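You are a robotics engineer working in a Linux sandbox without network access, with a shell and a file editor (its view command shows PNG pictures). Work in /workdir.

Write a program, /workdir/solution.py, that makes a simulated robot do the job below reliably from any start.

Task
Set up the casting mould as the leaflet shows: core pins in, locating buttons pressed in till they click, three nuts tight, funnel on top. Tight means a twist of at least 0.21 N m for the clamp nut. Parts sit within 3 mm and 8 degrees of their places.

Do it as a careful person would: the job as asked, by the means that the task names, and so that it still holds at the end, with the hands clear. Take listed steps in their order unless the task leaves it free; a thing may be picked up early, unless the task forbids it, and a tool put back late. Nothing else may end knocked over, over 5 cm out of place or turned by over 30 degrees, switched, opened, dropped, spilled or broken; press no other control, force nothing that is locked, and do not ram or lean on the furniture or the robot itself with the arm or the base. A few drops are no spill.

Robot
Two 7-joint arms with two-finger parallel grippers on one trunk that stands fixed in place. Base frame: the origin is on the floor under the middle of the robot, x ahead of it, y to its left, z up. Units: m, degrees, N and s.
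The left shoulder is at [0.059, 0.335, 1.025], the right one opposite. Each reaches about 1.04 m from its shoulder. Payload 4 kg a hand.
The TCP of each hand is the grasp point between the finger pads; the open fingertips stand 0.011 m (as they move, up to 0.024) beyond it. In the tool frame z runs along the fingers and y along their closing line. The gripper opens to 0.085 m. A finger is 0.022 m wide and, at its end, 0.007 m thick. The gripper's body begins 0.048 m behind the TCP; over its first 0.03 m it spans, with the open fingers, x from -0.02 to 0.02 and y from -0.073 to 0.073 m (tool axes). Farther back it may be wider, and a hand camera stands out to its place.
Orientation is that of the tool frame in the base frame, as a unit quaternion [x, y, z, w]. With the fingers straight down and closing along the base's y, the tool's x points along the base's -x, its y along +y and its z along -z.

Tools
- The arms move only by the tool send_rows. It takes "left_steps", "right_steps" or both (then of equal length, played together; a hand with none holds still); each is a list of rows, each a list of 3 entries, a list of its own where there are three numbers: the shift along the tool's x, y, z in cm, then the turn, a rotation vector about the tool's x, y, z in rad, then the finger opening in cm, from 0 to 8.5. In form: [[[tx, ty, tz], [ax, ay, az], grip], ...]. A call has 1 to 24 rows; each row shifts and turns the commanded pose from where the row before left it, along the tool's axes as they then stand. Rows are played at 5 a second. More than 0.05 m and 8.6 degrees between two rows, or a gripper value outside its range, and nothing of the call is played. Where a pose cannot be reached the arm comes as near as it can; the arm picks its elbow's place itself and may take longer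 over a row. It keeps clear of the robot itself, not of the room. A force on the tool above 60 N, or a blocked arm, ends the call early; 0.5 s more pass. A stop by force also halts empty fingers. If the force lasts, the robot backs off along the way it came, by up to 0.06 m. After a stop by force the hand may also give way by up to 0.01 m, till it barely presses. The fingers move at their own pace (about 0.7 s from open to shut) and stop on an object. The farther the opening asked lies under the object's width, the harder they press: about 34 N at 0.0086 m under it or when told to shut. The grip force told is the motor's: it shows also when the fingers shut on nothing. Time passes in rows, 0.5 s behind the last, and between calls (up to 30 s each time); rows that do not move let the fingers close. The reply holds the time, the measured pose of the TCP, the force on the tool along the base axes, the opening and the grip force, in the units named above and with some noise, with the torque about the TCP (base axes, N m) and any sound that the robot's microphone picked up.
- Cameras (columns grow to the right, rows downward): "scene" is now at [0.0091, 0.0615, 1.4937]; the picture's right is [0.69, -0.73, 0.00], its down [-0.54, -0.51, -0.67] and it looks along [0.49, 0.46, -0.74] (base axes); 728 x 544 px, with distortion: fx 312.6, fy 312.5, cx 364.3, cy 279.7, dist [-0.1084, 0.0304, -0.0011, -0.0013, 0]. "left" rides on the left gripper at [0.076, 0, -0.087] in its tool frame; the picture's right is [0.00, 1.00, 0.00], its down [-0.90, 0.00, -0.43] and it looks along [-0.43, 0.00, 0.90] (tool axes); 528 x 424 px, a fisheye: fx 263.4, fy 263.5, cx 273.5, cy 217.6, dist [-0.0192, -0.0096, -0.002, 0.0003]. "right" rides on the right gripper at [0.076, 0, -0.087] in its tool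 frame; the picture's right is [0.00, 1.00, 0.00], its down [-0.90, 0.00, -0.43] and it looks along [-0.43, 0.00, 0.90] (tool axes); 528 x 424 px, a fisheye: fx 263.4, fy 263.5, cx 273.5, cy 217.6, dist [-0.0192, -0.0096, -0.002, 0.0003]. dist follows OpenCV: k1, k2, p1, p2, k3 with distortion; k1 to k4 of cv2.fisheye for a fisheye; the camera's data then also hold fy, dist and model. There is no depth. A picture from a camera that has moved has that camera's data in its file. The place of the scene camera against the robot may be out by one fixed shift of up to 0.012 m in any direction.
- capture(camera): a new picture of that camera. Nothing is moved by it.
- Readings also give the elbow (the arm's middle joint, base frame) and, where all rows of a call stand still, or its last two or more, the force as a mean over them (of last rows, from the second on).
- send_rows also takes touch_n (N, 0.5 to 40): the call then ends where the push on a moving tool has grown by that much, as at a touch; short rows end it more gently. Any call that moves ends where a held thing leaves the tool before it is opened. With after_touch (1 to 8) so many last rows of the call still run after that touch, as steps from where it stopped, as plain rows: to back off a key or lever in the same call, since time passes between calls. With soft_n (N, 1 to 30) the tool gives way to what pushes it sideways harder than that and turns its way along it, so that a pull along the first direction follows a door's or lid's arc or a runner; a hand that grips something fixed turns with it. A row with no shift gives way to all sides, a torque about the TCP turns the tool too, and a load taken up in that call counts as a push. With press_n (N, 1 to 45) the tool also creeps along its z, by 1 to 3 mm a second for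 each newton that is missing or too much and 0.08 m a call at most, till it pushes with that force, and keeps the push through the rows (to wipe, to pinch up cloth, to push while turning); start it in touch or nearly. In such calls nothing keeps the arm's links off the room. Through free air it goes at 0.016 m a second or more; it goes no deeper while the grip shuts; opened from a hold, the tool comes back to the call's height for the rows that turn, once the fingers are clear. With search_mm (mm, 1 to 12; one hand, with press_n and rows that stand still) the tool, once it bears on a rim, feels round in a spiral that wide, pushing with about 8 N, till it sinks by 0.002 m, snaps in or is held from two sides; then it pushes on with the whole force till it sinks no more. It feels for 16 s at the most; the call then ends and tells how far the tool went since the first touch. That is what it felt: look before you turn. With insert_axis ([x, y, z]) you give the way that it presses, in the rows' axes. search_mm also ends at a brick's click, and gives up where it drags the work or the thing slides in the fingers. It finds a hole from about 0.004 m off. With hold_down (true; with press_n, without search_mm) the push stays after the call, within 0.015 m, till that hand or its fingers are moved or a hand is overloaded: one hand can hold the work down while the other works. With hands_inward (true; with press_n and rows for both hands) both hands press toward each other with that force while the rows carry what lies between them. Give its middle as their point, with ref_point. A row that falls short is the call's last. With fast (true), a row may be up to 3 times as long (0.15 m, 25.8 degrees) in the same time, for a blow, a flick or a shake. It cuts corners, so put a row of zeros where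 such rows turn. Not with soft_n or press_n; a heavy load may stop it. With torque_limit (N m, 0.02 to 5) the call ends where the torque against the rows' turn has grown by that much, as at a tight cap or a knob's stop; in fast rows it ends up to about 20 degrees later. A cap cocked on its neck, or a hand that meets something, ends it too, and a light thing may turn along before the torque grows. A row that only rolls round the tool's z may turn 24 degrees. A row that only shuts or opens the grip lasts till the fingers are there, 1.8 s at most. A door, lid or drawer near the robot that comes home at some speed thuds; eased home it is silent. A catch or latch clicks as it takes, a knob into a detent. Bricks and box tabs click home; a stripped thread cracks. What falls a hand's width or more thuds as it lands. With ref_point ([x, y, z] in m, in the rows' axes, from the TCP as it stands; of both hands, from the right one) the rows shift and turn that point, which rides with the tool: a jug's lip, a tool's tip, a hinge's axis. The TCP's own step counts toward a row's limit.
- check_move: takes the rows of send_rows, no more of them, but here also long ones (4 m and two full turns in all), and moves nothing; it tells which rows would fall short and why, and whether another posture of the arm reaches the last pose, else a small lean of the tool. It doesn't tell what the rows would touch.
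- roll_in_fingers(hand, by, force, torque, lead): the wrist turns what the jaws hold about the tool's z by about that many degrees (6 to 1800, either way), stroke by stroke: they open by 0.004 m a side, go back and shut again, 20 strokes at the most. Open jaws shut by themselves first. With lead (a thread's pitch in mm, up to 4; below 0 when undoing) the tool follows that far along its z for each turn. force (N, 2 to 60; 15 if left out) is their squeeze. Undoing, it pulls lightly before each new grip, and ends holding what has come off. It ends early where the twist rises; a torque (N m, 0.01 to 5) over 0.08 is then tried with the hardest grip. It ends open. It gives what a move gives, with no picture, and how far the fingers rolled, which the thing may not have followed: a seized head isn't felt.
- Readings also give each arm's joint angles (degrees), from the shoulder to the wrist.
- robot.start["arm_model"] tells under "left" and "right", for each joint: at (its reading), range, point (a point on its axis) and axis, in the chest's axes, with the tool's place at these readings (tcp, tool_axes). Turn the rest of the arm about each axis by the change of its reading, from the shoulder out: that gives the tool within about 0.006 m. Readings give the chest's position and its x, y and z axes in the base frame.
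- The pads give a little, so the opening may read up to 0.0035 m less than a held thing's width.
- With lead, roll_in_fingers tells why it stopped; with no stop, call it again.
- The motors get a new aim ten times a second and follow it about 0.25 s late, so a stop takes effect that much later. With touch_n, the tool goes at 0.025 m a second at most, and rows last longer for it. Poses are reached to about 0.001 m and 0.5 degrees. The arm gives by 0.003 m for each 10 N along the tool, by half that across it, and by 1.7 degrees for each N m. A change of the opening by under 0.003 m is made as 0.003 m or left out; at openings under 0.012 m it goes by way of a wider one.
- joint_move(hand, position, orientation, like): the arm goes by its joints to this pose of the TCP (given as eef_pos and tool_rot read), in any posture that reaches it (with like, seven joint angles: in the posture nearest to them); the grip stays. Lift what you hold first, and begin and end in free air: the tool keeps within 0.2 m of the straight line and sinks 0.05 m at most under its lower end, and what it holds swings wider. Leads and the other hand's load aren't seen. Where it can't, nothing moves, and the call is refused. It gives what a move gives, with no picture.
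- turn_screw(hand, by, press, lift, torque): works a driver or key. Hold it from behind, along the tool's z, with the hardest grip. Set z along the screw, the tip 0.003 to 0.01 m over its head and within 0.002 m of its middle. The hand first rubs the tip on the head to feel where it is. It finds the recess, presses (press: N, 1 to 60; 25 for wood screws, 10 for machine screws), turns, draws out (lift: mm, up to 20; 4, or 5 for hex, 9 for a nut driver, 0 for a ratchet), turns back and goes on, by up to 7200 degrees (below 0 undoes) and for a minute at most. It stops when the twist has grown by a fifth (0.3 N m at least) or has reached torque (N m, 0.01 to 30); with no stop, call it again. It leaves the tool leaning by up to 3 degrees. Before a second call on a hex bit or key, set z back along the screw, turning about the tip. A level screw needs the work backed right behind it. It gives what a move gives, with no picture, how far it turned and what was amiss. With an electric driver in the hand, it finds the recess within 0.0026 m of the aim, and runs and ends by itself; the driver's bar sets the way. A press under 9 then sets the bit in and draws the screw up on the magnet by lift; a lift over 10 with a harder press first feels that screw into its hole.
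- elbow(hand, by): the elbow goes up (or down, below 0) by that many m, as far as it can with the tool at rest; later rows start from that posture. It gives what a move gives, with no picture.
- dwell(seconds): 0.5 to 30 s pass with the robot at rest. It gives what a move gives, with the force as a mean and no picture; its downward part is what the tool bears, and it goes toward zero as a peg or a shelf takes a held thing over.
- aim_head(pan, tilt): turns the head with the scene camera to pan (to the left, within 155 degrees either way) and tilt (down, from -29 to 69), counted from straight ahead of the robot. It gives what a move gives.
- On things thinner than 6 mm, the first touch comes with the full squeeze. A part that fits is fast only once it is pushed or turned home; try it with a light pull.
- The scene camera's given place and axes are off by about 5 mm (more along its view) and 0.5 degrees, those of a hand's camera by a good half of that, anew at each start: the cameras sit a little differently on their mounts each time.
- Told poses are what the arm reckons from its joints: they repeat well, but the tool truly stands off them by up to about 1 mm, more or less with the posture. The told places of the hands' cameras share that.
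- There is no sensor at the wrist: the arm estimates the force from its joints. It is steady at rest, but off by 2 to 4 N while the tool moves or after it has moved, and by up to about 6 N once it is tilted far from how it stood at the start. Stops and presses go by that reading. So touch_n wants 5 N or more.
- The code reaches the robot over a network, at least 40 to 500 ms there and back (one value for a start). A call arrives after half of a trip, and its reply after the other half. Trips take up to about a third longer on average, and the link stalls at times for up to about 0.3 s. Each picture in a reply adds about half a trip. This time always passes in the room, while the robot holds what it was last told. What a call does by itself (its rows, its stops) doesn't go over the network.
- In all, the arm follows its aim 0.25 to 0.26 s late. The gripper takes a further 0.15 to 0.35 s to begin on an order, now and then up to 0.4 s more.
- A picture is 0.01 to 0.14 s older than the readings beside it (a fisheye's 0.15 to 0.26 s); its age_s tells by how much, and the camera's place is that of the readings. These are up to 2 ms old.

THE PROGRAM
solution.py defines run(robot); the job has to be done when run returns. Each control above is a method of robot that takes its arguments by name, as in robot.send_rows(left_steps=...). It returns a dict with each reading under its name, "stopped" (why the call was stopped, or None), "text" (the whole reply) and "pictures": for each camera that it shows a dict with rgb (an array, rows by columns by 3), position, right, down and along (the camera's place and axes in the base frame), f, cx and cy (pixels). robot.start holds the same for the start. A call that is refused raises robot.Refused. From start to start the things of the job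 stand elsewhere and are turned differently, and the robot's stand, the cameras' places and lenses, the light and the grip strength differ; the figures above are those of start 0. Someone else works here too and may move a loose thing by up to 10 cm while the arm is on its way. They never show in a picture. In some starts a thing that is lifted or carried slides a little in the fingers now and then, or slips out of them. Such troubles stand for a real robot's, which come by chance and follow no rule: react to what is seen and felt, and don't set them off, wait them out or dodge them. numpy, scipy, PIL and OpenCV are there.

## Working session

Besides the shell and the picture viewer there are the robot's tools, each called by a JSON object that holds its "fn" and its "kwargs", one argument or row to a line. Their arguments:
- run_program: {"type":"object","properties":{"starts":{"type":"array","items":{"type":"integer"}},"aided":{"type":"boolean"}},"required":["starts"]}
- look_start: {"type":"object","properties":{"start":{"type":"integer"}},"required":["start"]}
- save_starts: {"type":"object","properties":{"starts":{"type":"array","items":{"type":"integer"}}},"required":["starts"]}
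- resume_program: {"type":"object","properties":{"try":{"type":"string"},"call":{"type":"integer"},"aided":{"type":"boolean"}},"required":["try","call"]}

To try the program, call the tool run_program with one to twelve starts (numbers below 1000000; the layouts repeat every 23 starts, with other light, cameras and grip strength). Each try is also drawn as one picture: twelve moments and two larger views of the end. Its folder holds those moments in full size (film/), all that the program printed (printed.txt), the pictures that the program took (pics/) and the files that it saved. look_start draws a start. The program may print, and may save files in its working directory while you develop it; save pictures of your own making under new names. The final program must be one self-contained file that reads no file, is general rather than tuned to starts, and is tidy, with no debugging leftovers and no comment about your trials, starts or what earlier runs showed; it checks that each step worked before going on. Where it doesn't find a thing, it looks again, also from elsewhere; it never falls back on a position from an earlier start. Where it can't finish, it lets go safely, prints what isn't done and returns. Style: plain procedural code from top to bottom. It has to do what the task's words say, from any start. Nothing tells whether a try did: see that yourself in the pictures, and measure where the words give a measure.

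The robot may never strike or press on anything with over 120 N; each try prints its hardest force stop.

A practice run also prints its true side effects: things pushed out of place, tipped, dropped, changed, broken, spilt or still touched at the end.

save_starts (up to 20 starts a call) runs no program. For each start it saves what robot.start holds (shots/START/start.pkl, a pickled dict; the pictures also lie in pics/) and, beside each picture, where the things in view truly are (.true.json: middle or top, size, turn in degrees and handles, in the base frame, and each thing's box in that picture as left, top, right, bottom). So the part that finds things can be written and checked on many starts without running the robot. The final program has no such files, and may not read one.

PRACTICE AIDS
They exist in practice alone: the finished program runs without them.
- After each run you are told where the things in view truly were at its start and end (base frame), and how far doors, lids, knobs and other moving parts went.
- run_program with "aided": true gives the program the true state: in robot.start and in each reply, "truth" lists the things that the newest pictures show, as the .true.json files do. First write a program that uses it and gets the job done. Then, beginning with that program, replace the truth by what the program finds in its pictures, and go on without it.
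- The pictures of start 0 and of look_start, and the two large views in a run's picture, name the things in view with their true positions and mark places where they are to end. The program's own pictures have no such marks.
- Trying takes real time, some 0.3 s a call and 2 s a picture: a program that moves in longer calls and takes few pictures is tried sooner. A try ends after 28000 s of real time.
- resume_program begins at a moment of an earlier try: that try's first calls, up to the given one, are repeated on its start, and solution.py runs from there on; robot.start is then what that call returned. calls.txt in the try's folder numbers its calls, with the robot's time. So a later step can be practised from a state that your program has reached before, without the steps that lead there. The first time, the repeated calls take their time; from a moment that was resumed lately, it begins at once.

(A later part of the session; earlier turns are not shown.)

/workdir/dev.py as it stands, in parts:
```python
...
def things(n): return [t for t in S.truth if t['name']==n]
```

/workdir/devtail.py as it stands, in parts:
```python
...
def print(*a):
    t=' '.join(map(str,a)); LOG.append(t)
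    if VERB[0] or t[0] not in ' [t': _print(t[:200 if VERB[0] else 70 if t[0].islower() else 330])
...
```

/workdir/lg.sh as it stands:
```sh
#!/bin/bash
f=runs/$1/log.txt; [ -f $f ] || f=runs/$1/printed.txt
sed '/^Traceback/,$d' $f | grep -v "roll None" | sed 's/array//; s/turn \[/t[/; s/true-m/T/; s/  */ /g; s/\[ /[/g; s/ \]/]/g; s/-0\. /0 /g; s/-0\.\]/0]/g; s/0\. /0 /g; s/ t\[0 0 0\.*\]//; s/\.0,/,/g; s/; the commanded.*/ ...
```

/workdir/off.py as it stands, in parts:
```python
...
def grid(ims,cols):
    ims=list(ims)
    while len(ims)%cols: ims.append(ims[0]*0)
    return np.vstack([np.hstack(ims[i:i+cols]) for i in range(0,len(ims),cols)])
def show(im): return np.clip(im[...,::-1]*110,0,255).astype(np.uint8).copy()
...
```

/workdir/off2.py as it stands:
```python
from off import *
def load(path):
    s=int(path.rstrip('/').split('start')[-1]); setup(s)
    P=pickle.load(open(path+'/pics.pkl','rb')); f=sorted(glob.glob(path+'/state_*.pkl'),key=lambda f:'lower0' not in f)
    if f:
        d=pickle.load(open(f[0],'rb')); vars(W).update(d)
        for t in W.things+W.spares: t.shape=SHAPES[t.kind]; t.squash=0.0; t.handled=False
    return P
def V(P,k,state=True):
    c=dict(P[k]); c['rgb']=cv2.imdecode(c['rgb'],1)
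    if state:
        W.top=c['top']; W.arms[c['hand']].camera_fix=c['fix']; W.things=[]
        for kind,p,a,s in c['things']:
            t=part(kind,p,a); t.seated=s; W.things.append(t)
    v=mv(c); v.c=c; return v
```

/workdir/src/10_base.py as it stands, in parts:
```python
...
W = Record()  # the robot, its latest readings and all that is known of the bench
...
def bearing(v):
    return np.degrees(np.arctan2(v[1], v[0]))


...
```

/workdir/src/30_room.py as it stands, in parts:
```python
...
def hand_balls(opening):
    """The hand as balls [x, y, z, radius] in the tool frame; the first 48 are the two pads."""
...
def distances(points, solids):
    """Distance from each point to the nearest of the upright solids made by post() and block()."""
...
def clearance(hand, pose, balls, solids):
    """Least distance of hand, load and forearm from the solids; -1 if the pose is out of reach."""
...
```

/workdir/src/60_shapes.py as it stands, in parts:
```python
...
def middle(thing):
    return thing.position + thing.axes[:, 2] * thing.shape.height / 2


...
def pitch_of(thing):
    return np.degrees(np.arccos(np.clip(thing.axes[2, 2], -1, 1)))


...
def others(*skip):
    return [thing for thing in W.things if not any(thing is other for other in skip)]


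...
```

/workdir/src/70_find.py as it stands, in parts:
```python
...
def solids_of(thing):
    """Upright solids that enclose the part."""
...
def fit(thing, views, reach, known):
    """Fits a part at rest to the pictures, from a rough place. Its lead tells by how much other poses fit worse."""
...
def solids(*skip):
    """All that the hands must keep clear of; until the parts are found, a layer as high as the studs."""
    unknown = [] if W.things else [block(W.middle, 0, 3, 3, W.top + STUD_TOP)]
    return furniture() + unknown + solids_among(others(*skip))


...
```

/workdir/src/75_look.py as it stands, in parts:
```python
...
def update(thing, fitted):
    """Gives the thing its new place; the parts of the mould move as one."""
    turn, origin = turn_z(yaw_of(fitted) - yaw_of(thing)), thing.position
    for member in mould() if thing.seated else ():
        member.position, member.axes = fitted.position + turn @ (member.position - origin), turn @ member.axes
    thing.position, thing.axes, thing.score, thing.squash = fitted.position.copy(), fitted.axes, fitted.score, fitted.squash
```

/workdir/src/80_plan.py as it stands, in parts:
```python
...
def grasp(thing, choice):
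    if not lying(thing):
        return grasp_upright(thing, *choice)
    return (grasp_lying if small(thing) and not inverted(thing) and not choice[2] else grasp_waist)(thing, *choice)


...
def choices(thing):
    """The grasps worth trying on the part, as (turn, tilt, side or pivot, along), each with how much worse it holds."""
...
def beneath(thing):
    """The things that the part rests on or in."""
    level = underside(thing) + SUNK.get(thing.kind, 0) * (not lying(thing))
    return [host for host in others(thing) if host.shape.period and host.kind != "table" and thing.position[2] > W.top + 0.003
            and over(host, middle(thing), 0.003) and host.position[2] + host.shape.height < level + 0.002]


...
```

{"fn": "run_program", "kwargs": {
  "starts": [0,1,5,16],
  "aided": true
}}

```text
start 0: the program ran to its end; ended at 2303 s after 975 calls; force stops 0; side effects: none; picture: runs/051_start0/film.png
truly, at the start (base frame, m): mould table middle [0.535, 0.39, 0.907], turned -90.0 degrees; lower mould half middle [0.435, 0.56, 0.878], turned -70.0 degrees; core pin middle [0.491, 0.682, 0.882], turned 27.0 degrees; core pin middle [0.343, 0.394, 0.882], turned 158.0 degrees; core pin middle [0.567, 0.273, 0.882], turned -144.0 degrees; upper mould half middle [0.613, 0.57, 0.878], turned -105.0 degrees; clamp plate middle [0.402, 0.736, 0.874], turned -86.0 degrees; pouring funnel middle [0.687, 0.324, 0.893], turned -88.0 degrees; locating button middle [0.442, 0.337, 0.877], turned -152.0 degrees; locating button middle [0.356, 0.28, 0.877], turned -23.0 degrees; locating button middle [0.626, 0.235, 0.877], turned 142.0 degrees; clamp nut middle [0.774, 0.33, 0.877], turned -98.0 degrees; clamp nut middle [0.762, 0.266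, 0.877], turned -150.0 degrees; clamp nut middle [0.475, 0.272, 0.877], turned -137.0 degrees; fan setting middle [0.581, -0.1, 0.807], turned -90.0 degrees
truly, at the end (base frame, m): mould table middle [0.535, 0.39, 0.907], turned -90.0 degrees; lower mould half middle [0.535, 0.39, 0.892], turned 30.0 degrees; core pin middle [0.553, 0.359, 0.903], turned 24.0 degrees; upper mould half middle [0.535, 0.389, 0.908], turned -90.0 degrees; clamp plate middle [0.528, 0.402, 0.92], turned 29.0 degrees; pouring funnel middle [0.535, 0.39, 0.933], turned -10.0 degrees; clamp nut middle [0.503, 0.445, 0.931], turned -28.0 degrees; clamp nut middle [0.599, 0.39, 0.931], turned -17.0 degrees; clamp nut middle [0.503, 0.335, 0.931], turned -120.0 degrees
truly, parts that move: top drawer slides from 0 (shut) to 445 (open) mm: 0 at the start, 0 to 0 on the way, 0 at the end; second drawer slides from 0 (shut) to 445 (open) mm: 0 at the start, 0 to 0 on the way, 0 at the end
Injected button f0.45 [443.6 426.4 951.7 122.3  -0.1] call 288
button 1: injected slip
Injected button f0.50 [ 398.4  462.2 1021.5  159.5    0.1] call 414
button 2: injected slip
plate 1: the plate does not go down the studs
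Injected nut f0.21 [656.3 277.4 972.9 135.  -10. ] call 718
nut 1: injected slip
Injected nut f0.24 [466.5 317.2 965.8  51.6   0.3] call 868
nut 3: injected slip
The mould is set up.

start 1: the program ran to its end; ended at 2021 s after 838 calls; force stops 0; side effects: none; picture: runs/051_start1/film.png
truly, at the start (base frame, m): mould table middle [0.39, -0.535, 0.907], turned 180.0 degrees; lower mould half middle [0.56, -0.435, 0.878], turned -160.0 degrees; core pin middle [0.759, -0.408, 0.882], turned 125.0 degrees; core pin middle [0.273, -0.516, 0.882], turned 97.0 degrees; core pin middle [0.247, -0.388, 0.882], turned -159.0 degrees; upper mould half middle [0.57, -0.613, 0.878], turned 165.0 degrees; clamp plate middle [0.778, -0.555, 0.874], turned -119.0 degrees; pouring funnel middle [0.304, -0.694, 0.893], turned -89.0 degrees; locating button middle [0.692, -0.435, 0.877], turned -77.0 degrees; locating button middle [0.243, -0.444, 0.877], turned -144.0 degrees; locating button middle [0.281, -0.45, 0.877], turned -90.0 degrees; clamp nut middle [0.42, -0.653, 0.877], turned -180.0 degrees; clamp nut middle [0.289, -0.408, 0.877], turned 178.0 degrees; clamp nut middle [0.344, -0.839, 0.877], turned 74.0 degrees; top drawer middle [0.53, -0.543, 0.738], slid to 0.0 (shut 0.0, open 0.445); leaflet middle [0.6, -0.801, 1.003], turned 180.0 degrees
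truly, at the end (base frame, m): mould table middle [0.39, -0.535, 0.907], turned 180.0 degrees; lower mould half middle [0.39, -0.536, 0.892], turned -180.0 degrees; core pin middle [0.421, -0.553, 0.903], turned 67.0 degrees; core pin middle [0.359, -0.553, 0.903], turned 132.0 degrees; upper mould half middle [0.39, -0.535, 0.908], turned 60.0 degrees; clamp plate middle [0.39, -0.548, 0.92], turned -180.0 degrees; pouring funnel middle [0.389, -0.535, 0.933], turned 2.0 degrees; locating button middle [0.356, -0.516, 0.903], turned -179.0 degrees; locating button middle [0.39, -0.575, 0.903], turned -76.0 degrees; clamp nut middle [0.335, -0.503, 0.931], turned -163.0 degrees; clamp nut middle [0.445, -0.503, 0.931], turned -29.0 degrees; clamp nut middle [0.39, -0.599, 0.931], turned 171.0 degrees; leaflet middle [0.6, -0.801, 1.003], turned 180.0 degrees
truly, parts that move: top drawer slides from 0 (shut) to 445 (open) mm: 0 at the start, 0 to 0 on the way, 0 at the end; second drawer slides from 0 (shut) to 445 (open) mm: 0 at the start, 0 to 0 on the way, 0 at the end
Injected pin f0.79 [ 357.4 -551.9  960.9  120.3   10.6] call 147
pin 2: injected slip
Injected pin f0.58 [ 380.  -569.2  976.6   13.2    0. ] call 213
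pin 3: injected slip
Injected button f0.17 [ 506.4 -442.9  924.4  221.3   24.6] call 435
button 3: injected slip
plate 1: the plate does not go down the studs
Injected nut f0.11 [ 392.4 -627.1  987.6  270.     0.3] call 684
nut 2: injected slip
The mould is set up.

start 5: the program ran to its end; ended at 2218 s after 964 calls; force stops 0; side effects: mould lock1 on the floor; picture: runs/051_start5/film.png
truly, at the start (base frame, m): mould table middle [0.619, -0.138, 0.907], turned -135.0 degrees; lower mould half middle [0.668, 0.053, 0.878], turned -115.0 degrees; core pin middle [0.424, -0.093, 0.882], turned -6.0 degrees; core pin middle [0.502, 0.01, 0.882], turned -127.0 degrees; core pin middle [0.443, -0.144, 0.882], turned 121.0 degrees; upper mould half middle [0.801, -0.066, 0.878], turned -150.0 degrees; clamp plate middle [0.782, 0.2, 0.874], turned -140.0 degrees; pouring funnel middle [0.663, -0.303, 0.893], turned 127.0 degrees; locating button middle [0.565, -0.059, 0.877], turned 65.0 degrees; locating button middle [0.493, -0.163, 0.877], turned 11.0 degrees; locating button middle [0.4, -0.124, 0.877], turned -61.0 degrees; clamp nut middle [0.57, -0.254, 0.877], turned -167.0 degrees; clamp nut middle [0.739, -0.354, 0.877], turned -170.0 degrees; clamp nut middle [0.694, -0.389, 0.877], turned 22.0 degrees
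truly, at the end (base frame, m): mould table middle [0.619, -0.138, 0.907], turned -135.0 degrees; lower mould half middle [0.618, -0.138, 0.892], turned 105.0 degrees; core pin middle [0.653, -0.129, 0.903], turned -152.0 degrees; core pin middle [0.608, -0.173, 0.903], turned 30.0 degrees; core pin middle [0.592, -0.112, 0.903], turned 49.0 degrees; upper mould half middle [0.618, -0.138, 0.908], turned -135.0 degrees; clamp plate middle [0.622, -0.125, 0.92], turned -15.0 degrees; pouring funnel middle [0.618, -0.138, 0.933], turned 22.0 degrees; locating button middle [0.646, -0.165, 0.903], turned -175.0 degrees; clamp nut middle [0.551, -0.24, 0.884], turned 148.0 degrees; clamp nut middle [0.664, -0.183, 0.931], turned 27.0 degrees; clamp nut middle [0.635, -0.076, 0.931], turned 11.0 degrees; fan setting middle [0.305, -0.517, 0.807], turned -135.0 degrees
truly, parts that move: top drawer slides from 0 (shut) to 445 (open) mm: 0 at the start, 0 to 0 on the way, 0 at the end; second drawer slides from 0 (shut) to 445 (open) mm: 0 at the start, 0 to 0 on the way, 0 at the end
Injected pin f0.06 [533.4 -11.  959.5 135.1 -19.8] call 229
pin 3: injected slip
button 1: no hand can take the button
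Injected button f0.72 [ 449.  -131.2  914.9  215.7   10.2] call 397
button 2: injected slip
button 2: no hand can take the button
button 2: no hand can take the button
button 2: no hand can take the button
Gave up button 1
Injected button f0.12 [596.3   6.4 915.9  59.3   6.4] call 507
button 3: injected slip
Injected nut f0.59 [ 567.5 -209.   981.6  130.1   -0.3] call 728
nut 1: injected slip
nut 1: the nut slipped out of the fingers
nut 1: the nut is no longer where it was
nut 3: the nut is no longer where it was
nut 3: the nut is no longer where it was
nut 3: the nut is no longer where it was
nut 3: the nut is no longer where it was
Gave up nut 2
The mould is set up.

start 16: the program ran to its end; ended at 2257 s after 1028 calls; force stops 0; side effects: none; picture: runs/051_start16/film.png
truly, at the start (base frame, m): mould table middle [0.619, -0.138, 0.907], turned -135.0 degrees; lower mould half middle [0.668, 0.053, 0.878], turned -115.0 degrees; core pin middle [0.473, -0.017, 0.882], turned -150.0 degrees; core pin middle [0.492, 0.023, 0.882], turned 58.0 degrees; core pin middle [0.437, -0.038, 0.882], turned 119.0 degrees; upper mould half middle [0.801, -0.066, 0.878], turned -150.0 degrees; clamp plate middle [0.792, 0.199, 0.874], turned -42.0 degrees; pouring funnel middle [0.414, -0.11, 0.893], turned 68.0 degrees; locating button middle [0.461, -0.163, 0.877], turned 41.0 degrees; locating button middle [0.531, -0.228, 0.877], turned 118.0 degrees; locating button middle [0.615, -0.313, 0.877], turned 109.0 degrees; clamp nut middle [0.71, -0.299, 0.877], turned -20.0 degrees; clamp nut middle [0.724, -0.2, 0.877], turned -132.0 degrees; clamp nut middle [0.666, -0.336, 0.877], turned -50.0 degrees; fan setting middle [0.305, -0.517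, 0.807], turned -135.0 degrees
truly, at the end (base frame, m): mould table middle [0.619, -0.138, 0.907], turned -135.0 degrees; lower mould half middle [0.618, -0.139, 0.892], turned -135.0 degrees; core pin middle [0.592, -0.113, 0.903], turned -87.0 degrees; core pin middle [0.652, -0.13, 0.903], turned 166.0 degrees; core pin middle [0.609, -0.174, 0.903], turned 119.0 degrees; upper mould half middle [0.618, -0.138, 0.908], turned -135.0 degrees; clamp plate middle [0.605, -0.142, 0.92], turned 105.0 degrees; pouring funnel middle [0.617, -0.138, 0.933], turned -67.0 degrees; locating button middle [0.646, -0.166, 0.903], turned 140.0 degrees; locating button middle [0.628, -0.101, 0.903], turned -64.0 degrees; locating button middle [0.58, -0.149, 0.903], turned 104.0 degrees; clamp nut middle [0.557, -0.155, 0.931], turned 96.0 degrees; clamp nut middle [0.635, -0.076, 0.931], turned -50.0 degrees; clamp nut middle [0.664, -0.183, 0.931], turned -57.0 degrees; fan setting middle [0.305, -0.517, 0.807], turned -135.0 degrees
truly, parts that move: top drawer slides from 0 (shut) to 445 (open) mm: 0 at the start, 0 to 0 on the way, 0 at the end; second drawer slides from 0 (shut) to 445 (open) mm: 0 at the start, 0 to 0 on the way, 0 at the end
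Injected pin f0.59 [579.2 -94.9 992.1 143.3   0.1] call 166
pin 1: injected slip
Injected pin f0.86 [ 580.3 -111.7  951.2  220.4  -19.8] call 233
pin 2: injected slip
Injected button f0.87 [ 617.3 -105.9  954.3  254.8    0.6] call 444
button 2: injected slip
Injected button f0.90 [ 566.2 -276.   912.9  255.7  -63.7] call 570
button 3: injected slip
Injected nut f0.68 [ 624.1 -200.1  980.4  130.4   -0.2] call 772
nut 1: injected slip
The mould is set up.
```

```bash
cd /workdir && f() { ./lg.sh $1 "$2" "$3" | grep -vE "elbow|eased" | sed 's/ yaw.*tilt/ tilt/; s/ yaw.*//' | cut -c1-125; }; f 051_start0 "saved plate0" "saved nut0"; f 051_start1 "saved plate0" "saved nut0"; echo; f 051_start5 "saved button0" "saved button2" | grep -vE "hover|mould|over"; f 051_start5 "saved nut0" "saved funnel" | grep -vE "mould|over|sits|down|roll"
```

```text
[saved plate0 at t=1190.90]
 p93 plan plate 0.89 [389. 735. 873.8] ('seat', 'left', [210, 0, 1, 0.0], 0, '0.5') T [13. 1. 0.2]
 p94 mould table 0.61 [0.6 0.2 0.] t[0 0 -0.4] T [-0.6 -0.5 0.2]
 p95 hover plate 0.83 [-0.5 -0.5 0.] T [13.5 1.6 0.2]
 p96 hand plate 0.77 [0.1 -0.2 0.] T [13.4 0.7 0.2]
 p96 way l 402 716 914 y214 t-0 > 376 686 984 y214 t-0 > 546 410 983 y330 t-0 t=1223.4
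 p97 slid plate 0.83 was 0.82 [-0.5 0.3 0.6] t[0.4 0 0.1] T [-6.5 10.9 -0.1]
 p97 over plate 0.77 [-0.3 0.4 27.5] t[-0.1 0.3 119.9] 
 p97 down 17.8 [([1.4, -0.8, -0.8])]
 p98 slid plate 0.83 was 0.82 [-0.3 0.3 0.7] t[0.7 -0.1 0.2] T [-6.6 11.3 -0.4]
 p98 down 0.3 [([0.6, -0.8, 2.5])]
 p99 sits plate 0.84 [-0.7 0.4 2.] t[0.9 0.7 -0.1] T [-6.9 11.2 -1.8]
 p100 sits plate 0.84 [-0.5 0.6 3.1] t[1.4 0.6 -0.1] T [-7.1 10.9 -2.8]
 p101 sits plate 0.84 [-0.5 0.4 1.9] t[0.8 0.8 -0.1] T [-7.1 11.2 -1.7]
 p102 sits plate 0.84 [-0.3 0.3 2.2] t[1.1 0.3 -0.1] T [-7.3 11.2 -2.]
 p103 sits plate 0.84 [-0.4 0.5 2.5] t[1.7 0.7 -0.1] T [-7.2 11. -2.3]
plate 1: the plate does not go down the studs
 p104 sits plate 0.84 [-0.2 0.5 1.2] t[0.5 -0.1 0] T [-7.4 11. -1.]
[saved nut0 at t=1305.30]
[saved plate0 at t=965.40]
 p90 plan plate 0.88 [765.4 -548.4 874.] ('seat', 'right', [240, -10, 0, 0.045], 120, '1.1') T [12.6 -6.6 0.]
 p91 mould table 0.66 [-0.7 -0.3 0.] t[0 0 0.2] T [0.9 0.5 0.]
 p92 hover plate 0.87 [0.4 -0.1 0] t[0 0 -0.1] T [12.2 -6.4 0.]
 p92 trim [0.6 0.5 2.7] [0.1 0 0.7]
 p93 hand plate 0.83 [0.3 -0.5 0.] t[0 0 0.3] T [11.8 -5.9 0.]
 p93 way r 724 -574 917 y212 t-10 > 433 -563 985 y150 t-10 > 348 -510 985 y150 t-10 t=995.3
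 p94 slid plate 0.85 was 0.85 [0 -0.1 0.1] t[-0.1 -0.1 0.1] T [0.9 -13.4 0.1]
 p94 over plate 0.83 [-0.1 -0.1 28.4] t[0 -0.1 -120.] 
 p94 down 18.3 [([0.1, -0.1, -2.1])]
 p95 slid plate 0.84 was 0.84 [0.1 -0.1 0.4] t[-0.1 0.1 0.] T [0.5 -13.3 0.2]
 p95 down -0.0 [([0 , -0.9, -1.])]
 p96 sits plate 0.83 [0.5 0.1 2.6] t[-0.5 -1. 0.3] T [0.4 -12.6 -2.6]
 p97 sits plate 0.83 [0.8 0 2.2] t[1.4 -1.4 0.4] T [0.1 -12.5 -2.2]
 p98 sits plate 0.84 [0.9 0.1 3.2] t[1.7 -2.2 0.3] T [0 -12.6 -3.2]
 p99 sits plate 0.83 [0.8 0.1 1.5] t[0.8 -1.1 0.3] T [0.1 -12.6 -1.5]
 p100 sits plate 0.83 [0.6 0 0.8] t[0.5 -0.4 0.3] T [0.3 -12.6 -0.8]
plate 1: the plate does not go down the studs
 p101 sits plate 0.84 [0.7 0.1 1.2] t[0.6 -0.6 0.4] T [0.2 -12.6 -1.1]
[saved nut0 at t=1073.40]

[saved button0 at t=630.10]
 p50 plan button 0.57 [563.5 -57.8 876.3] L64 None T [1.5 -1.2 0.7] tilt 90 t=643
button 1: no hand can take the button
 p52 plan button 0.51 [399.5 -123.9 876.3] L-61 ('stand', 'right', [180, -66, 90, 0.0], 120, '1.3') T [0.5 -0.1 0.7] tilt 90 
 p53 felt -1.2
 p53 hand button 0.51 [-0.8 -0.4 0.] T [1.3 0.4 0.7] tilt 90 w13.1
 p53 way r 390 -111 907 y118 t-66 > 474 -56 977 y118 t-66 > 516 -221 917 y120 t24 t=682.6
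 p55 plan button 0.47 [507.9 -210.2 879.6] ('seat', 'right', [90, 0, 0, 0.0], 315, '0.2') T [1.1 0.2 0.4]
 p56 hand button 0.47 [0.2 0 0] T [1. 0.2 0.4]
 p56 way r 508 -210 924 y91 t0 > 607 -176 978 y315 t0 > 645 -165 948 y315 t0 t=729.0
 p57 down 5.2 [([1.8, -0.4, 0.5])]
 ! 362 snap stopped in row 2 (right hand): it sank and bears again, or is held from two sides
 p57 down -0.1 [([2. , 0.6, 0.7])]
 p58 sits button 0.53 [0.5 -0.5 -2.] T [-1.1 0.1 2.4]
[saved button1 at t=771.40]
 p60 plan button 0.53 [492.1 -163.4 876.3] L11 ('stand', 'left', [180, -66, 90, 0.0], 220, '0.9') T [0.9 0.4 0.7] tilt 90 t=7
 p61 felt -1.3
 p61 hand button 0.53 [-0.4 2.2 0] T [1.3 -1.9 0.7] tilt 90 w12.7
Injected button f0.72 [449. -131.2 914.9 215.7 10.2] call 397
button 2: injected slip
 ! 397 thud None
 p65 plan button 0.33 [465.2 -89.8 879.6] L35 None T [99.8 30.8 -2.6] tilt 90 t=855
button 2: no hand can take the button
 p67 plan button 0.61 [563.7 -57.7 876.3] L63 None T [1.3 -1.3 0.7] tilt 90 t=869
button 2: no hand can take the button
 p77 plan button 0.63 [563.6 -57.7 876.3] L64 None T [1.4 -1.3 0.7] tilt 90 t=924
button 2: no hand can take the button
Gave up button 1
[saved button2 at t=930.00]
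[saved nut0 at t=1419.20]
 p113 plan nut 0.71 [570.1 -254.7 876.8] ('seat', 'right', [45, 0, 0, 0.0], 135, '0.0') T [-0.1 0.7 0.2]
 p114 hand nut 0.66 [0.1 -0.1 0.] T [0.1 0.2 0.2]
Injected nut f0.59 [567.5 -209. 981.6 130.1 -0.3] call 728
nut 1: injected slip
 p119 plan nut 0.72 [582.4 -250.3 884.6] L-144 ('lay', 'right', [270, 0, 0, 0.0], 200, '1.0') T [0.6 -0.7 -0.6] tilt 90 t=147
 p120 hand nut 0.72 [-0.5 -0.4 0] T [1. 0.9 -0.6] tilt 90 w14.1
 p120 way r 582 -252 920 y126 t-0 > 479 -179 921 y200 t0 t=1495.3
 ! 757 None stopped in row 6 (right hand): the held thing left the tool
nut 1: the nut slipped out of the fingers
 p123 plan nut 0.65 [550.6 -240.3 884.6] L-120 ('stand', 'right', [0, 24, -90, 0.0], 280, '1.2') T [0.4 0.3 -0.6] tilt 90 t=1
nut 1: the nut is no longer where it was
 p125 plan nut 0.69 [738. -354. 876.8] ('seat', 'right', [60, 10, 0, 0.0], 315, '0.3') T [1. 0 0.2]
 p126 hand nut 0.66 [0.4 -0.2 0] T [0.8 -0.4 0.2]
 p126 way r 737 -356 918 y60 t10 > 697 -354 948 y60 t10 > 623 -190 1016 y315 t10 > 662 -181 986 y315 t10 t=1555.9
 ! 805 None stopped in row 2 (right hand): it sank and bears again, or is held from two sides
[saved nut1 at t=1813.90]
 p129 plan nut 0.69 [694.4 -389.1 876.8] ('seat', 'right', [60, 0, 0, 0.0], 60, '0.0') T [-0.4 0.1 0.2]
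 p130 hand nut 0.63 [-0.7 0.4 0.] T [0.9 -0.7 0.2]
 p130 way r 692 -388 915 y60 t0 > 593 -379 945 y60 t0 > 636 -76 984 y60 t0 t=1840.2
[saved nut2 at t=2081.10]
 p133 plan nut 0.68 [550.9 -240 884.6] L-120 ('stand', 'right', [0, 24, -90, 0.0], 280, '1.4') T [0.1 0 -0.6] tilt 90 t=2086
nut 3: the nut is no longer where it was
 p135 plan nut 0.56 [551.5 -240.4 884.6] L-122 ('stand', 'right', [0, 24, -90, 0.0], 280, '1.5') T [-0.5 0.4 -0.6] tilt 90 t=
nut 3: the nut is no longer where it was
 p137 plan nut 0.55 [551.3 -240.6 884.6] L-121 ('stand', 'right', [0, 24, -90, 0.0], 280, '1.6') T [-0.3 0.6 -0.6] tilt 90 t=
nut 3: the nut is no longer where it was
 p139 plan nut 0.55 [551.2 -240.5 884.6] L-121 ('stand', 'right', [0, 24, -90, 0.0], 280, '1.3') T [-0.2 0.5 -0.6] tilt 90 t=
nut 3: the nut is no longer where it was
Gave up nut 2
[saved funnel0 at t=2136.80]
```

```bash
cd /workdir && cat > t_x.py <<'EOF'
from off2 import *
import sys
run,k=sys.argv[1],int(sys.argv[2]); P=load('runs/'+run); v=V(P,k); W.chance=np.random.default_rng(0)
c=P[k]; W.now[c['hand']+'_eef_pos']=c['tool'][0]
thing=W.things[-1]; f=fit(thing,[v],0.009,others(thing)); update(thing,f); print(thing.kind,middle(thing),pitch_of(thing),bearing(-thing.axes[:,2]))
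for t in others(thing):
    d=distances(middle(thing)[None]*[1,1,0],solids_of(t))[0]
    if d<0.05: print(t.kind,'%.1f'%(d*1000),bearing(t.position-thing.position))
around=solids(thing,*beneath(thing))[1:]; R=[]
for ch,cost in choices(thing):
    for hand in W.hands:
        pose,w=grasp(thing,ch)
        R.append((round(1000*clearance(hand,pose,hand_balls(w+0.01),around),1),round(1000*clearance(hand,pose,hand_balls(w+0.005),around),1),ch,hand,round(w*1000)))
print(*sorted(R,key=lambda r:-r[0])[:8],sep='\n'); print(*sorted(R,key=lambda r:-r[1])[:3],sep='\n')
cv2.imwrite('v/a.png',grid([show(V(P,j).rgb) for j in (k,int(sys.argv[3]))],2))
EOF
python3 t_x.py 051_start5 67 134; grep -h "plan button.* \[56" runs/*_start{5,28,51}/log.txt | cut -c1-150
```

```text
button [ 0.56 -0.06  0.88] 62.22124058043768 61.38010441882384
rack 12.9 175.22918001393091
table 15.7 -59.04689580330737
lower 20.7 -59.04689580330737
(1.5, 1.6, (75, 0, 0, 0), 'left', 19)
(1.5, 1.6, (75, 0, 0, 0), 'right', 19)
(1.5, 1.6, (255, 0, 0, 0), 'right', 19)
(-0.3, -0.6, (60, -45, 0, -0.006), 'left', 19)
(-0.3, -0.6, (60, -45, 0, -0.006), 'right', 19)
(-0.4, 0.1, (60, 15, 0, -0.006), 'right', 19)
(-0.4, 0.1, (240, -15, 0, 0.006), 'right', 19)
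(-0.5, -0.8, (60, -15, 0, 0), 'left', 19)
(1.5, 1.6, (75, 0, 0, 0), 'left', 19)
(1.5, 1.6, (75, 0, 0, 0), 'right', 19)
(1.5, 1.6, (255, 0, 0, 0), 'right', 19)
  p50 plan button 0.57 [563.5 -57.8 876.3] L64 None true-m [ 1.5 -1.2  0.7] yaw 65.0 tilt 90 t=643
  p67 plan button 0.61 [563.7 -57.7 876.3] L63 None true-m [ 1.3 -1.3  0.7] yaw 65.0 tilt 90 t=869
  p77 plan button 0.63 [563.6 -57.7 876.3] L64 None true-m [ 1.4 -1.3  0.7] yaw 65.0 tilt 90 t=924
  p79 plan button 0.65 [563.8 -57.8 876.3] L64 ('lay', 'left', [60.0, -15.0, 0.0, 0.0], 60, '3.1') true-m [ 1.2 -1.2  0.7] yaw 65.0 tilt 90 t=940
  p50 plan button 0.66 [564.7 -58.2 876.2] L64 ('lay', 'left', [60.0, -15.0, 0.0, 0.0], 40, '2.6') true-m [ 0.3 -0.8  0.8] yaw 65.0 tilt 90 t=577
  p56 plan button 0.32 [569.5  14.7 879.5]  ('seat', 'right', [225.0, 0.0, 0.0, 0.0], 135, '0.3') true-m [ 0.5 -0.7  0.5] yaw 74.0 tilt 0 t=661grep: runs/*_start28/log.txt: No such file or directory
```

View /workdir/v/a.png

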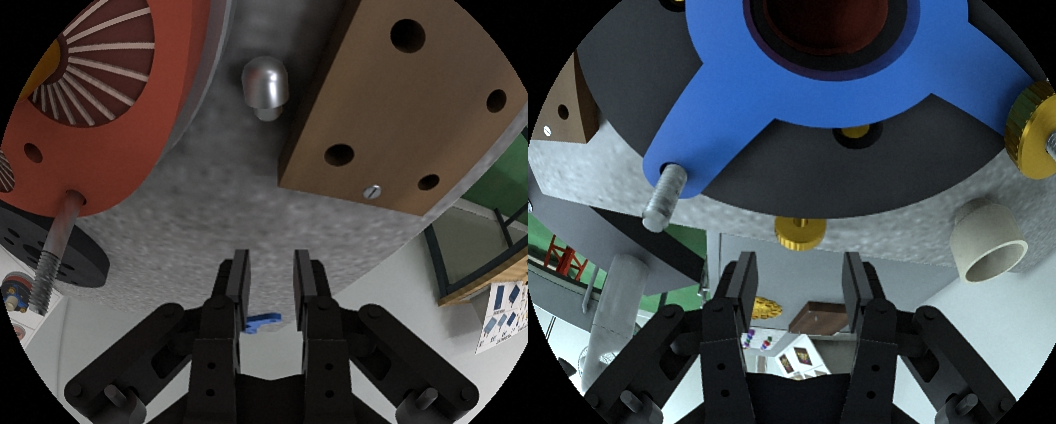

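```bash
cd /workdir; ls; wc -l src/*; cat mk.sh; cat devtail.py; cat ed.py
```

```text
dev.py
devtail.py
e1.py
e10.py
e11.py
e12.py
e13.py
e14.py
e15.py
e16.py
e17.py
e18.py
e19.py
e2.py
e20.py
e21.py
e22.py
e23.py
e24.py
e3.py
e4.py
e5.py
e6.py
e7.py
e8.py
e9.py
ed.py
geo.py
kin.py
lg.sh
mk.sh
mont.py
off.py
off2.py
p_.py
pics
rs.sh
runs
shots
solution.py
src
st.py
start0
t_a.py
t_b.py
t_c.py
t_cal.py
t_d.py
t_e.py
t_f.py
t_find.py
t_fit.py
t_g.py
t_h.py
t_i.py
t_ik.py
t_j.py
t_k.py
t_l.py
t_m.py
t_n.py
t_o.py
t_o2.py
t_p.py
t_plan.py
t_q.py
t_r.py
t_s.py
t_t.py
t_u.py
t_v.py
t_w.py
t_x.py
t_y.py
t_z.py
tab.py
v
    75 src/10_base.py
    43 src/20_arm.py
    99 src/30_room.py
   120 src/40_move.py
   179 src/50_camera.py
   167 src/60_shapes.py
   178 src/65_fit.py
   351 src/70_find.py
   195 src/75_look.py
   265 src/80_plan.py
   333 src/85_handle.py
   133 src/90_main.py
  2138 total
#!/bin/bash
cat src/*.py "$@" > solution.py

import pickle,time,os,traceback
PICS=[]; TAG=['']; CALLS=[0]
_call=call
def call(control,**a):
    CALLS[0]+=1
    r=_call(control,**a)
    if r.get('heard') or (r['stopped'] and 'as much as was asked' not in r['stopped'] and control!='roll_in_fingers'): print('   !',CALLS[0],control,r.get('heard'),r['stopped'])
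    return r
def capture(hand):
    call("dwell", seconds=0.5); CALLS[0]+=1
    o=W.robot.capture(camera=hand); c=dict(o['pictures'][hand])
    a=W.arms[hand]
    fr=[f.name for f in traceback.extract_stack()[:-1]]
    c.update(hand=hand,tag='/'.join(fr[-4:]),truth=o.get('truth'),tool=measured(hand),width=width(hand),q=W.now[hand+'_joint angles'],pose=where(hand),time=W.now['time'],fix=a.camera_fix.copy(),top=getattr(W,'top',None),
       held=a.held and (a.held.thing.kind,a.held.position,a.held.axes),things=[(t.kind,t.position.copy(),t.axes,t.seated) for t in W.things])
    c['rgb']=cv2.imencode('.png',c['rgb'])[1]
    PICS.append(c)
    return make_view(o["pictures"][hand], hand, measured(hand), width(hand))
def dump():
    pickle.dump(PICS,open('pics.pkl','wb')); open('log.txt','w').write('\n'.join(LOG)+'\n')
def save(name):
    call("dwell", seconds=0.5)
    d={k:v for k,v in vars(W).items() if k not in('robot','now','scanned')}; d['now']={k:v for k,v in W.now.items() if k!='pictures'}
    pickle.dump(d,open('state_%s.pkl'%name,'wb')); print('[saved %s at t=%.2f]'%(name,W.now['time']))
def restore(robot,path):
    vars(W).update(pickle.load(open(path,'rb'))); W.robot=robot; W.now.update(robot.start); W.scanned=[]; W.mould_known=getattr(W,'mould_known',True)
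    for t in W.things+W.spares: t.shape=SHAPES[t.kind]; t.squash=0.0; t.handled=False
NAMES={'table':'mould table','lower':'lower mould half','upper':'upper mould half','plate':'clamp plate','funnel':'pouring funnel','nut':'clamp nut','pin':'core pin','button':'locating button','rack':'?'}
np.set_printoptions(suppress=True,linewidth=200,precision=1)
def tr(t):
    T=[x for x in (PICS[-1]['truth'] or []) if x['name']==NAMES[t.kind]]
    if not T: return ''
    x=min(T,key=lambda x:gap(x['centre'],middle(t))); m=middle(t) if t.kind!='table' else t.position+0.037*UP
    return 'true-m %s yaw %s tilt %s'%((np.array(x['centre'])-m)*1000,x['yaw'],x['tilt'])
def extra():
    return [l for l in W.now['text'].split('\n') if not l.startswith(('left_','right_','time','chest','head','left joints','right joints','stopped in'))]
def note(what,a=None,b=None):
    n='  p%d %s'%(len(PICS)-1,what)
    if what in('hover','mould','sits','over','confirm','hand'):
        print(n,a.kind,'%.2f'%a.score,(middle(a)-middle(b))*1000,'turn',np.degrees(Rotation.from_matrix(a.axes@b.axes.T).as_rotvec()),tr(a) if what!='over' else '','sq%.1f w%.1f'%(a.squash*100,1000*width(PICS[-1]['hand'])) if what=='hand' else '')
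    elif what=='eased': print(n,'%.1f w%.1f F%.1f'%(W.arms[a].opening*1000,width(a)*1000,W.now[a+'_grip_force']))
    elif what=='elbow': print(n,'q3 %.0f'%W.now[a+'_joint angles'][2],(measured(a)[0]-W.arms[a].command[0])*1000,extra() if VERB[0] else '','t=%.1f'%W.now['time'])
    elif what=='way':
        if W.arms[a].held or VERB[0]: print(n,a[0],b and ' > '.join('%.0f %.0f %.0f y%.0f t%.0f'%tuple(p*[1e3,1e3,1e3,1,1]) for p in [where(a)]+b),'t=%.1f'%W.now['time'])
    elif what=='trim': LOG.append(n+' %s %s'%(a*1000,b*1000)) if np.linalg.norm(a)>0.002 else None
    elif what=='felt': print(n,'%.1f'%(a*1000))
    elif what=='slid': print(n,a.kind,'%.2f was %.2f'%(a.score,b.score),(middle(a)-middle(b))*1000,'turn',np.degrees(Rotation.from_matrix(a.axes@b.axes.T).as_rotvec()),tr(a),'sq%.1f'%(a.squash*100))
    elif what=='down': print(n,'%.1f'%(a*1000),[np.array(W.now[h+'_contact_force']) for h in HANDS if W.arms[h].held])
    elif what=='plan': print(n,a.kind,'%.2f'%a.score,middle(a)*1000,'L%.0f'%bearing(-a.axes[:,2])*int(lying(a)),b and (b.goal,b.grip.hand,[float(x) for x in b.grip.choice],b.yaw,'%.1f'%b.cost),tr(a),'t=%.0f'%W.now['time'])
    elif what=='roll': print(n,a['stopped'],a.get('fingers rolled'),extra())
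_install=install
def install(kind,index):
    save('%s%d'%(kind,index)); return _install(kind,index)
_survey=survey
def survey(askew):
    _survey(askew); print('top %.4f'%W.top,W.bench.half*1000,' '.join('%s%.2f'%(t.kind[:2],t.score) for t in W.things),'t=%.0f'%W.now['time'])
_run=run
def run(robot):
    try: _run(robot)
    except SystemError: pass
    finally: dump()
_print=print; TROUBLES=[0]; VERB=[0]; LOG=[]
def print(*a):
    t=' '.join(map(str,a)); LOG.append(t)
    if VERB[0] or t[0] not in ' [t': _print(t[:200 if VERB[0] else 70 if t[0].islower() else 330])
_recover=recover
def recover():
    TROUBLES[0]+=1
    if TROUBLES[0]>MAXT[0]: raise SystemError('too many troubles')
    _recover()
MAXT=[4]
def sub(f,a,b):
    f='/workdir/src/'+f+'.py'; s=open(f).read(); assert a in s,(f,a); open(f,'w').write(s.replace(a,b))
def between(f,a,b,new):
    f='/workdir/src/'+f+'.py'; s=open(f).read(); i=s.index(a); j=s.index(b,i) if b else len(s); old=s[i:j]; open(f,'w').write(s[:i]+new+s[j:]); return old
```

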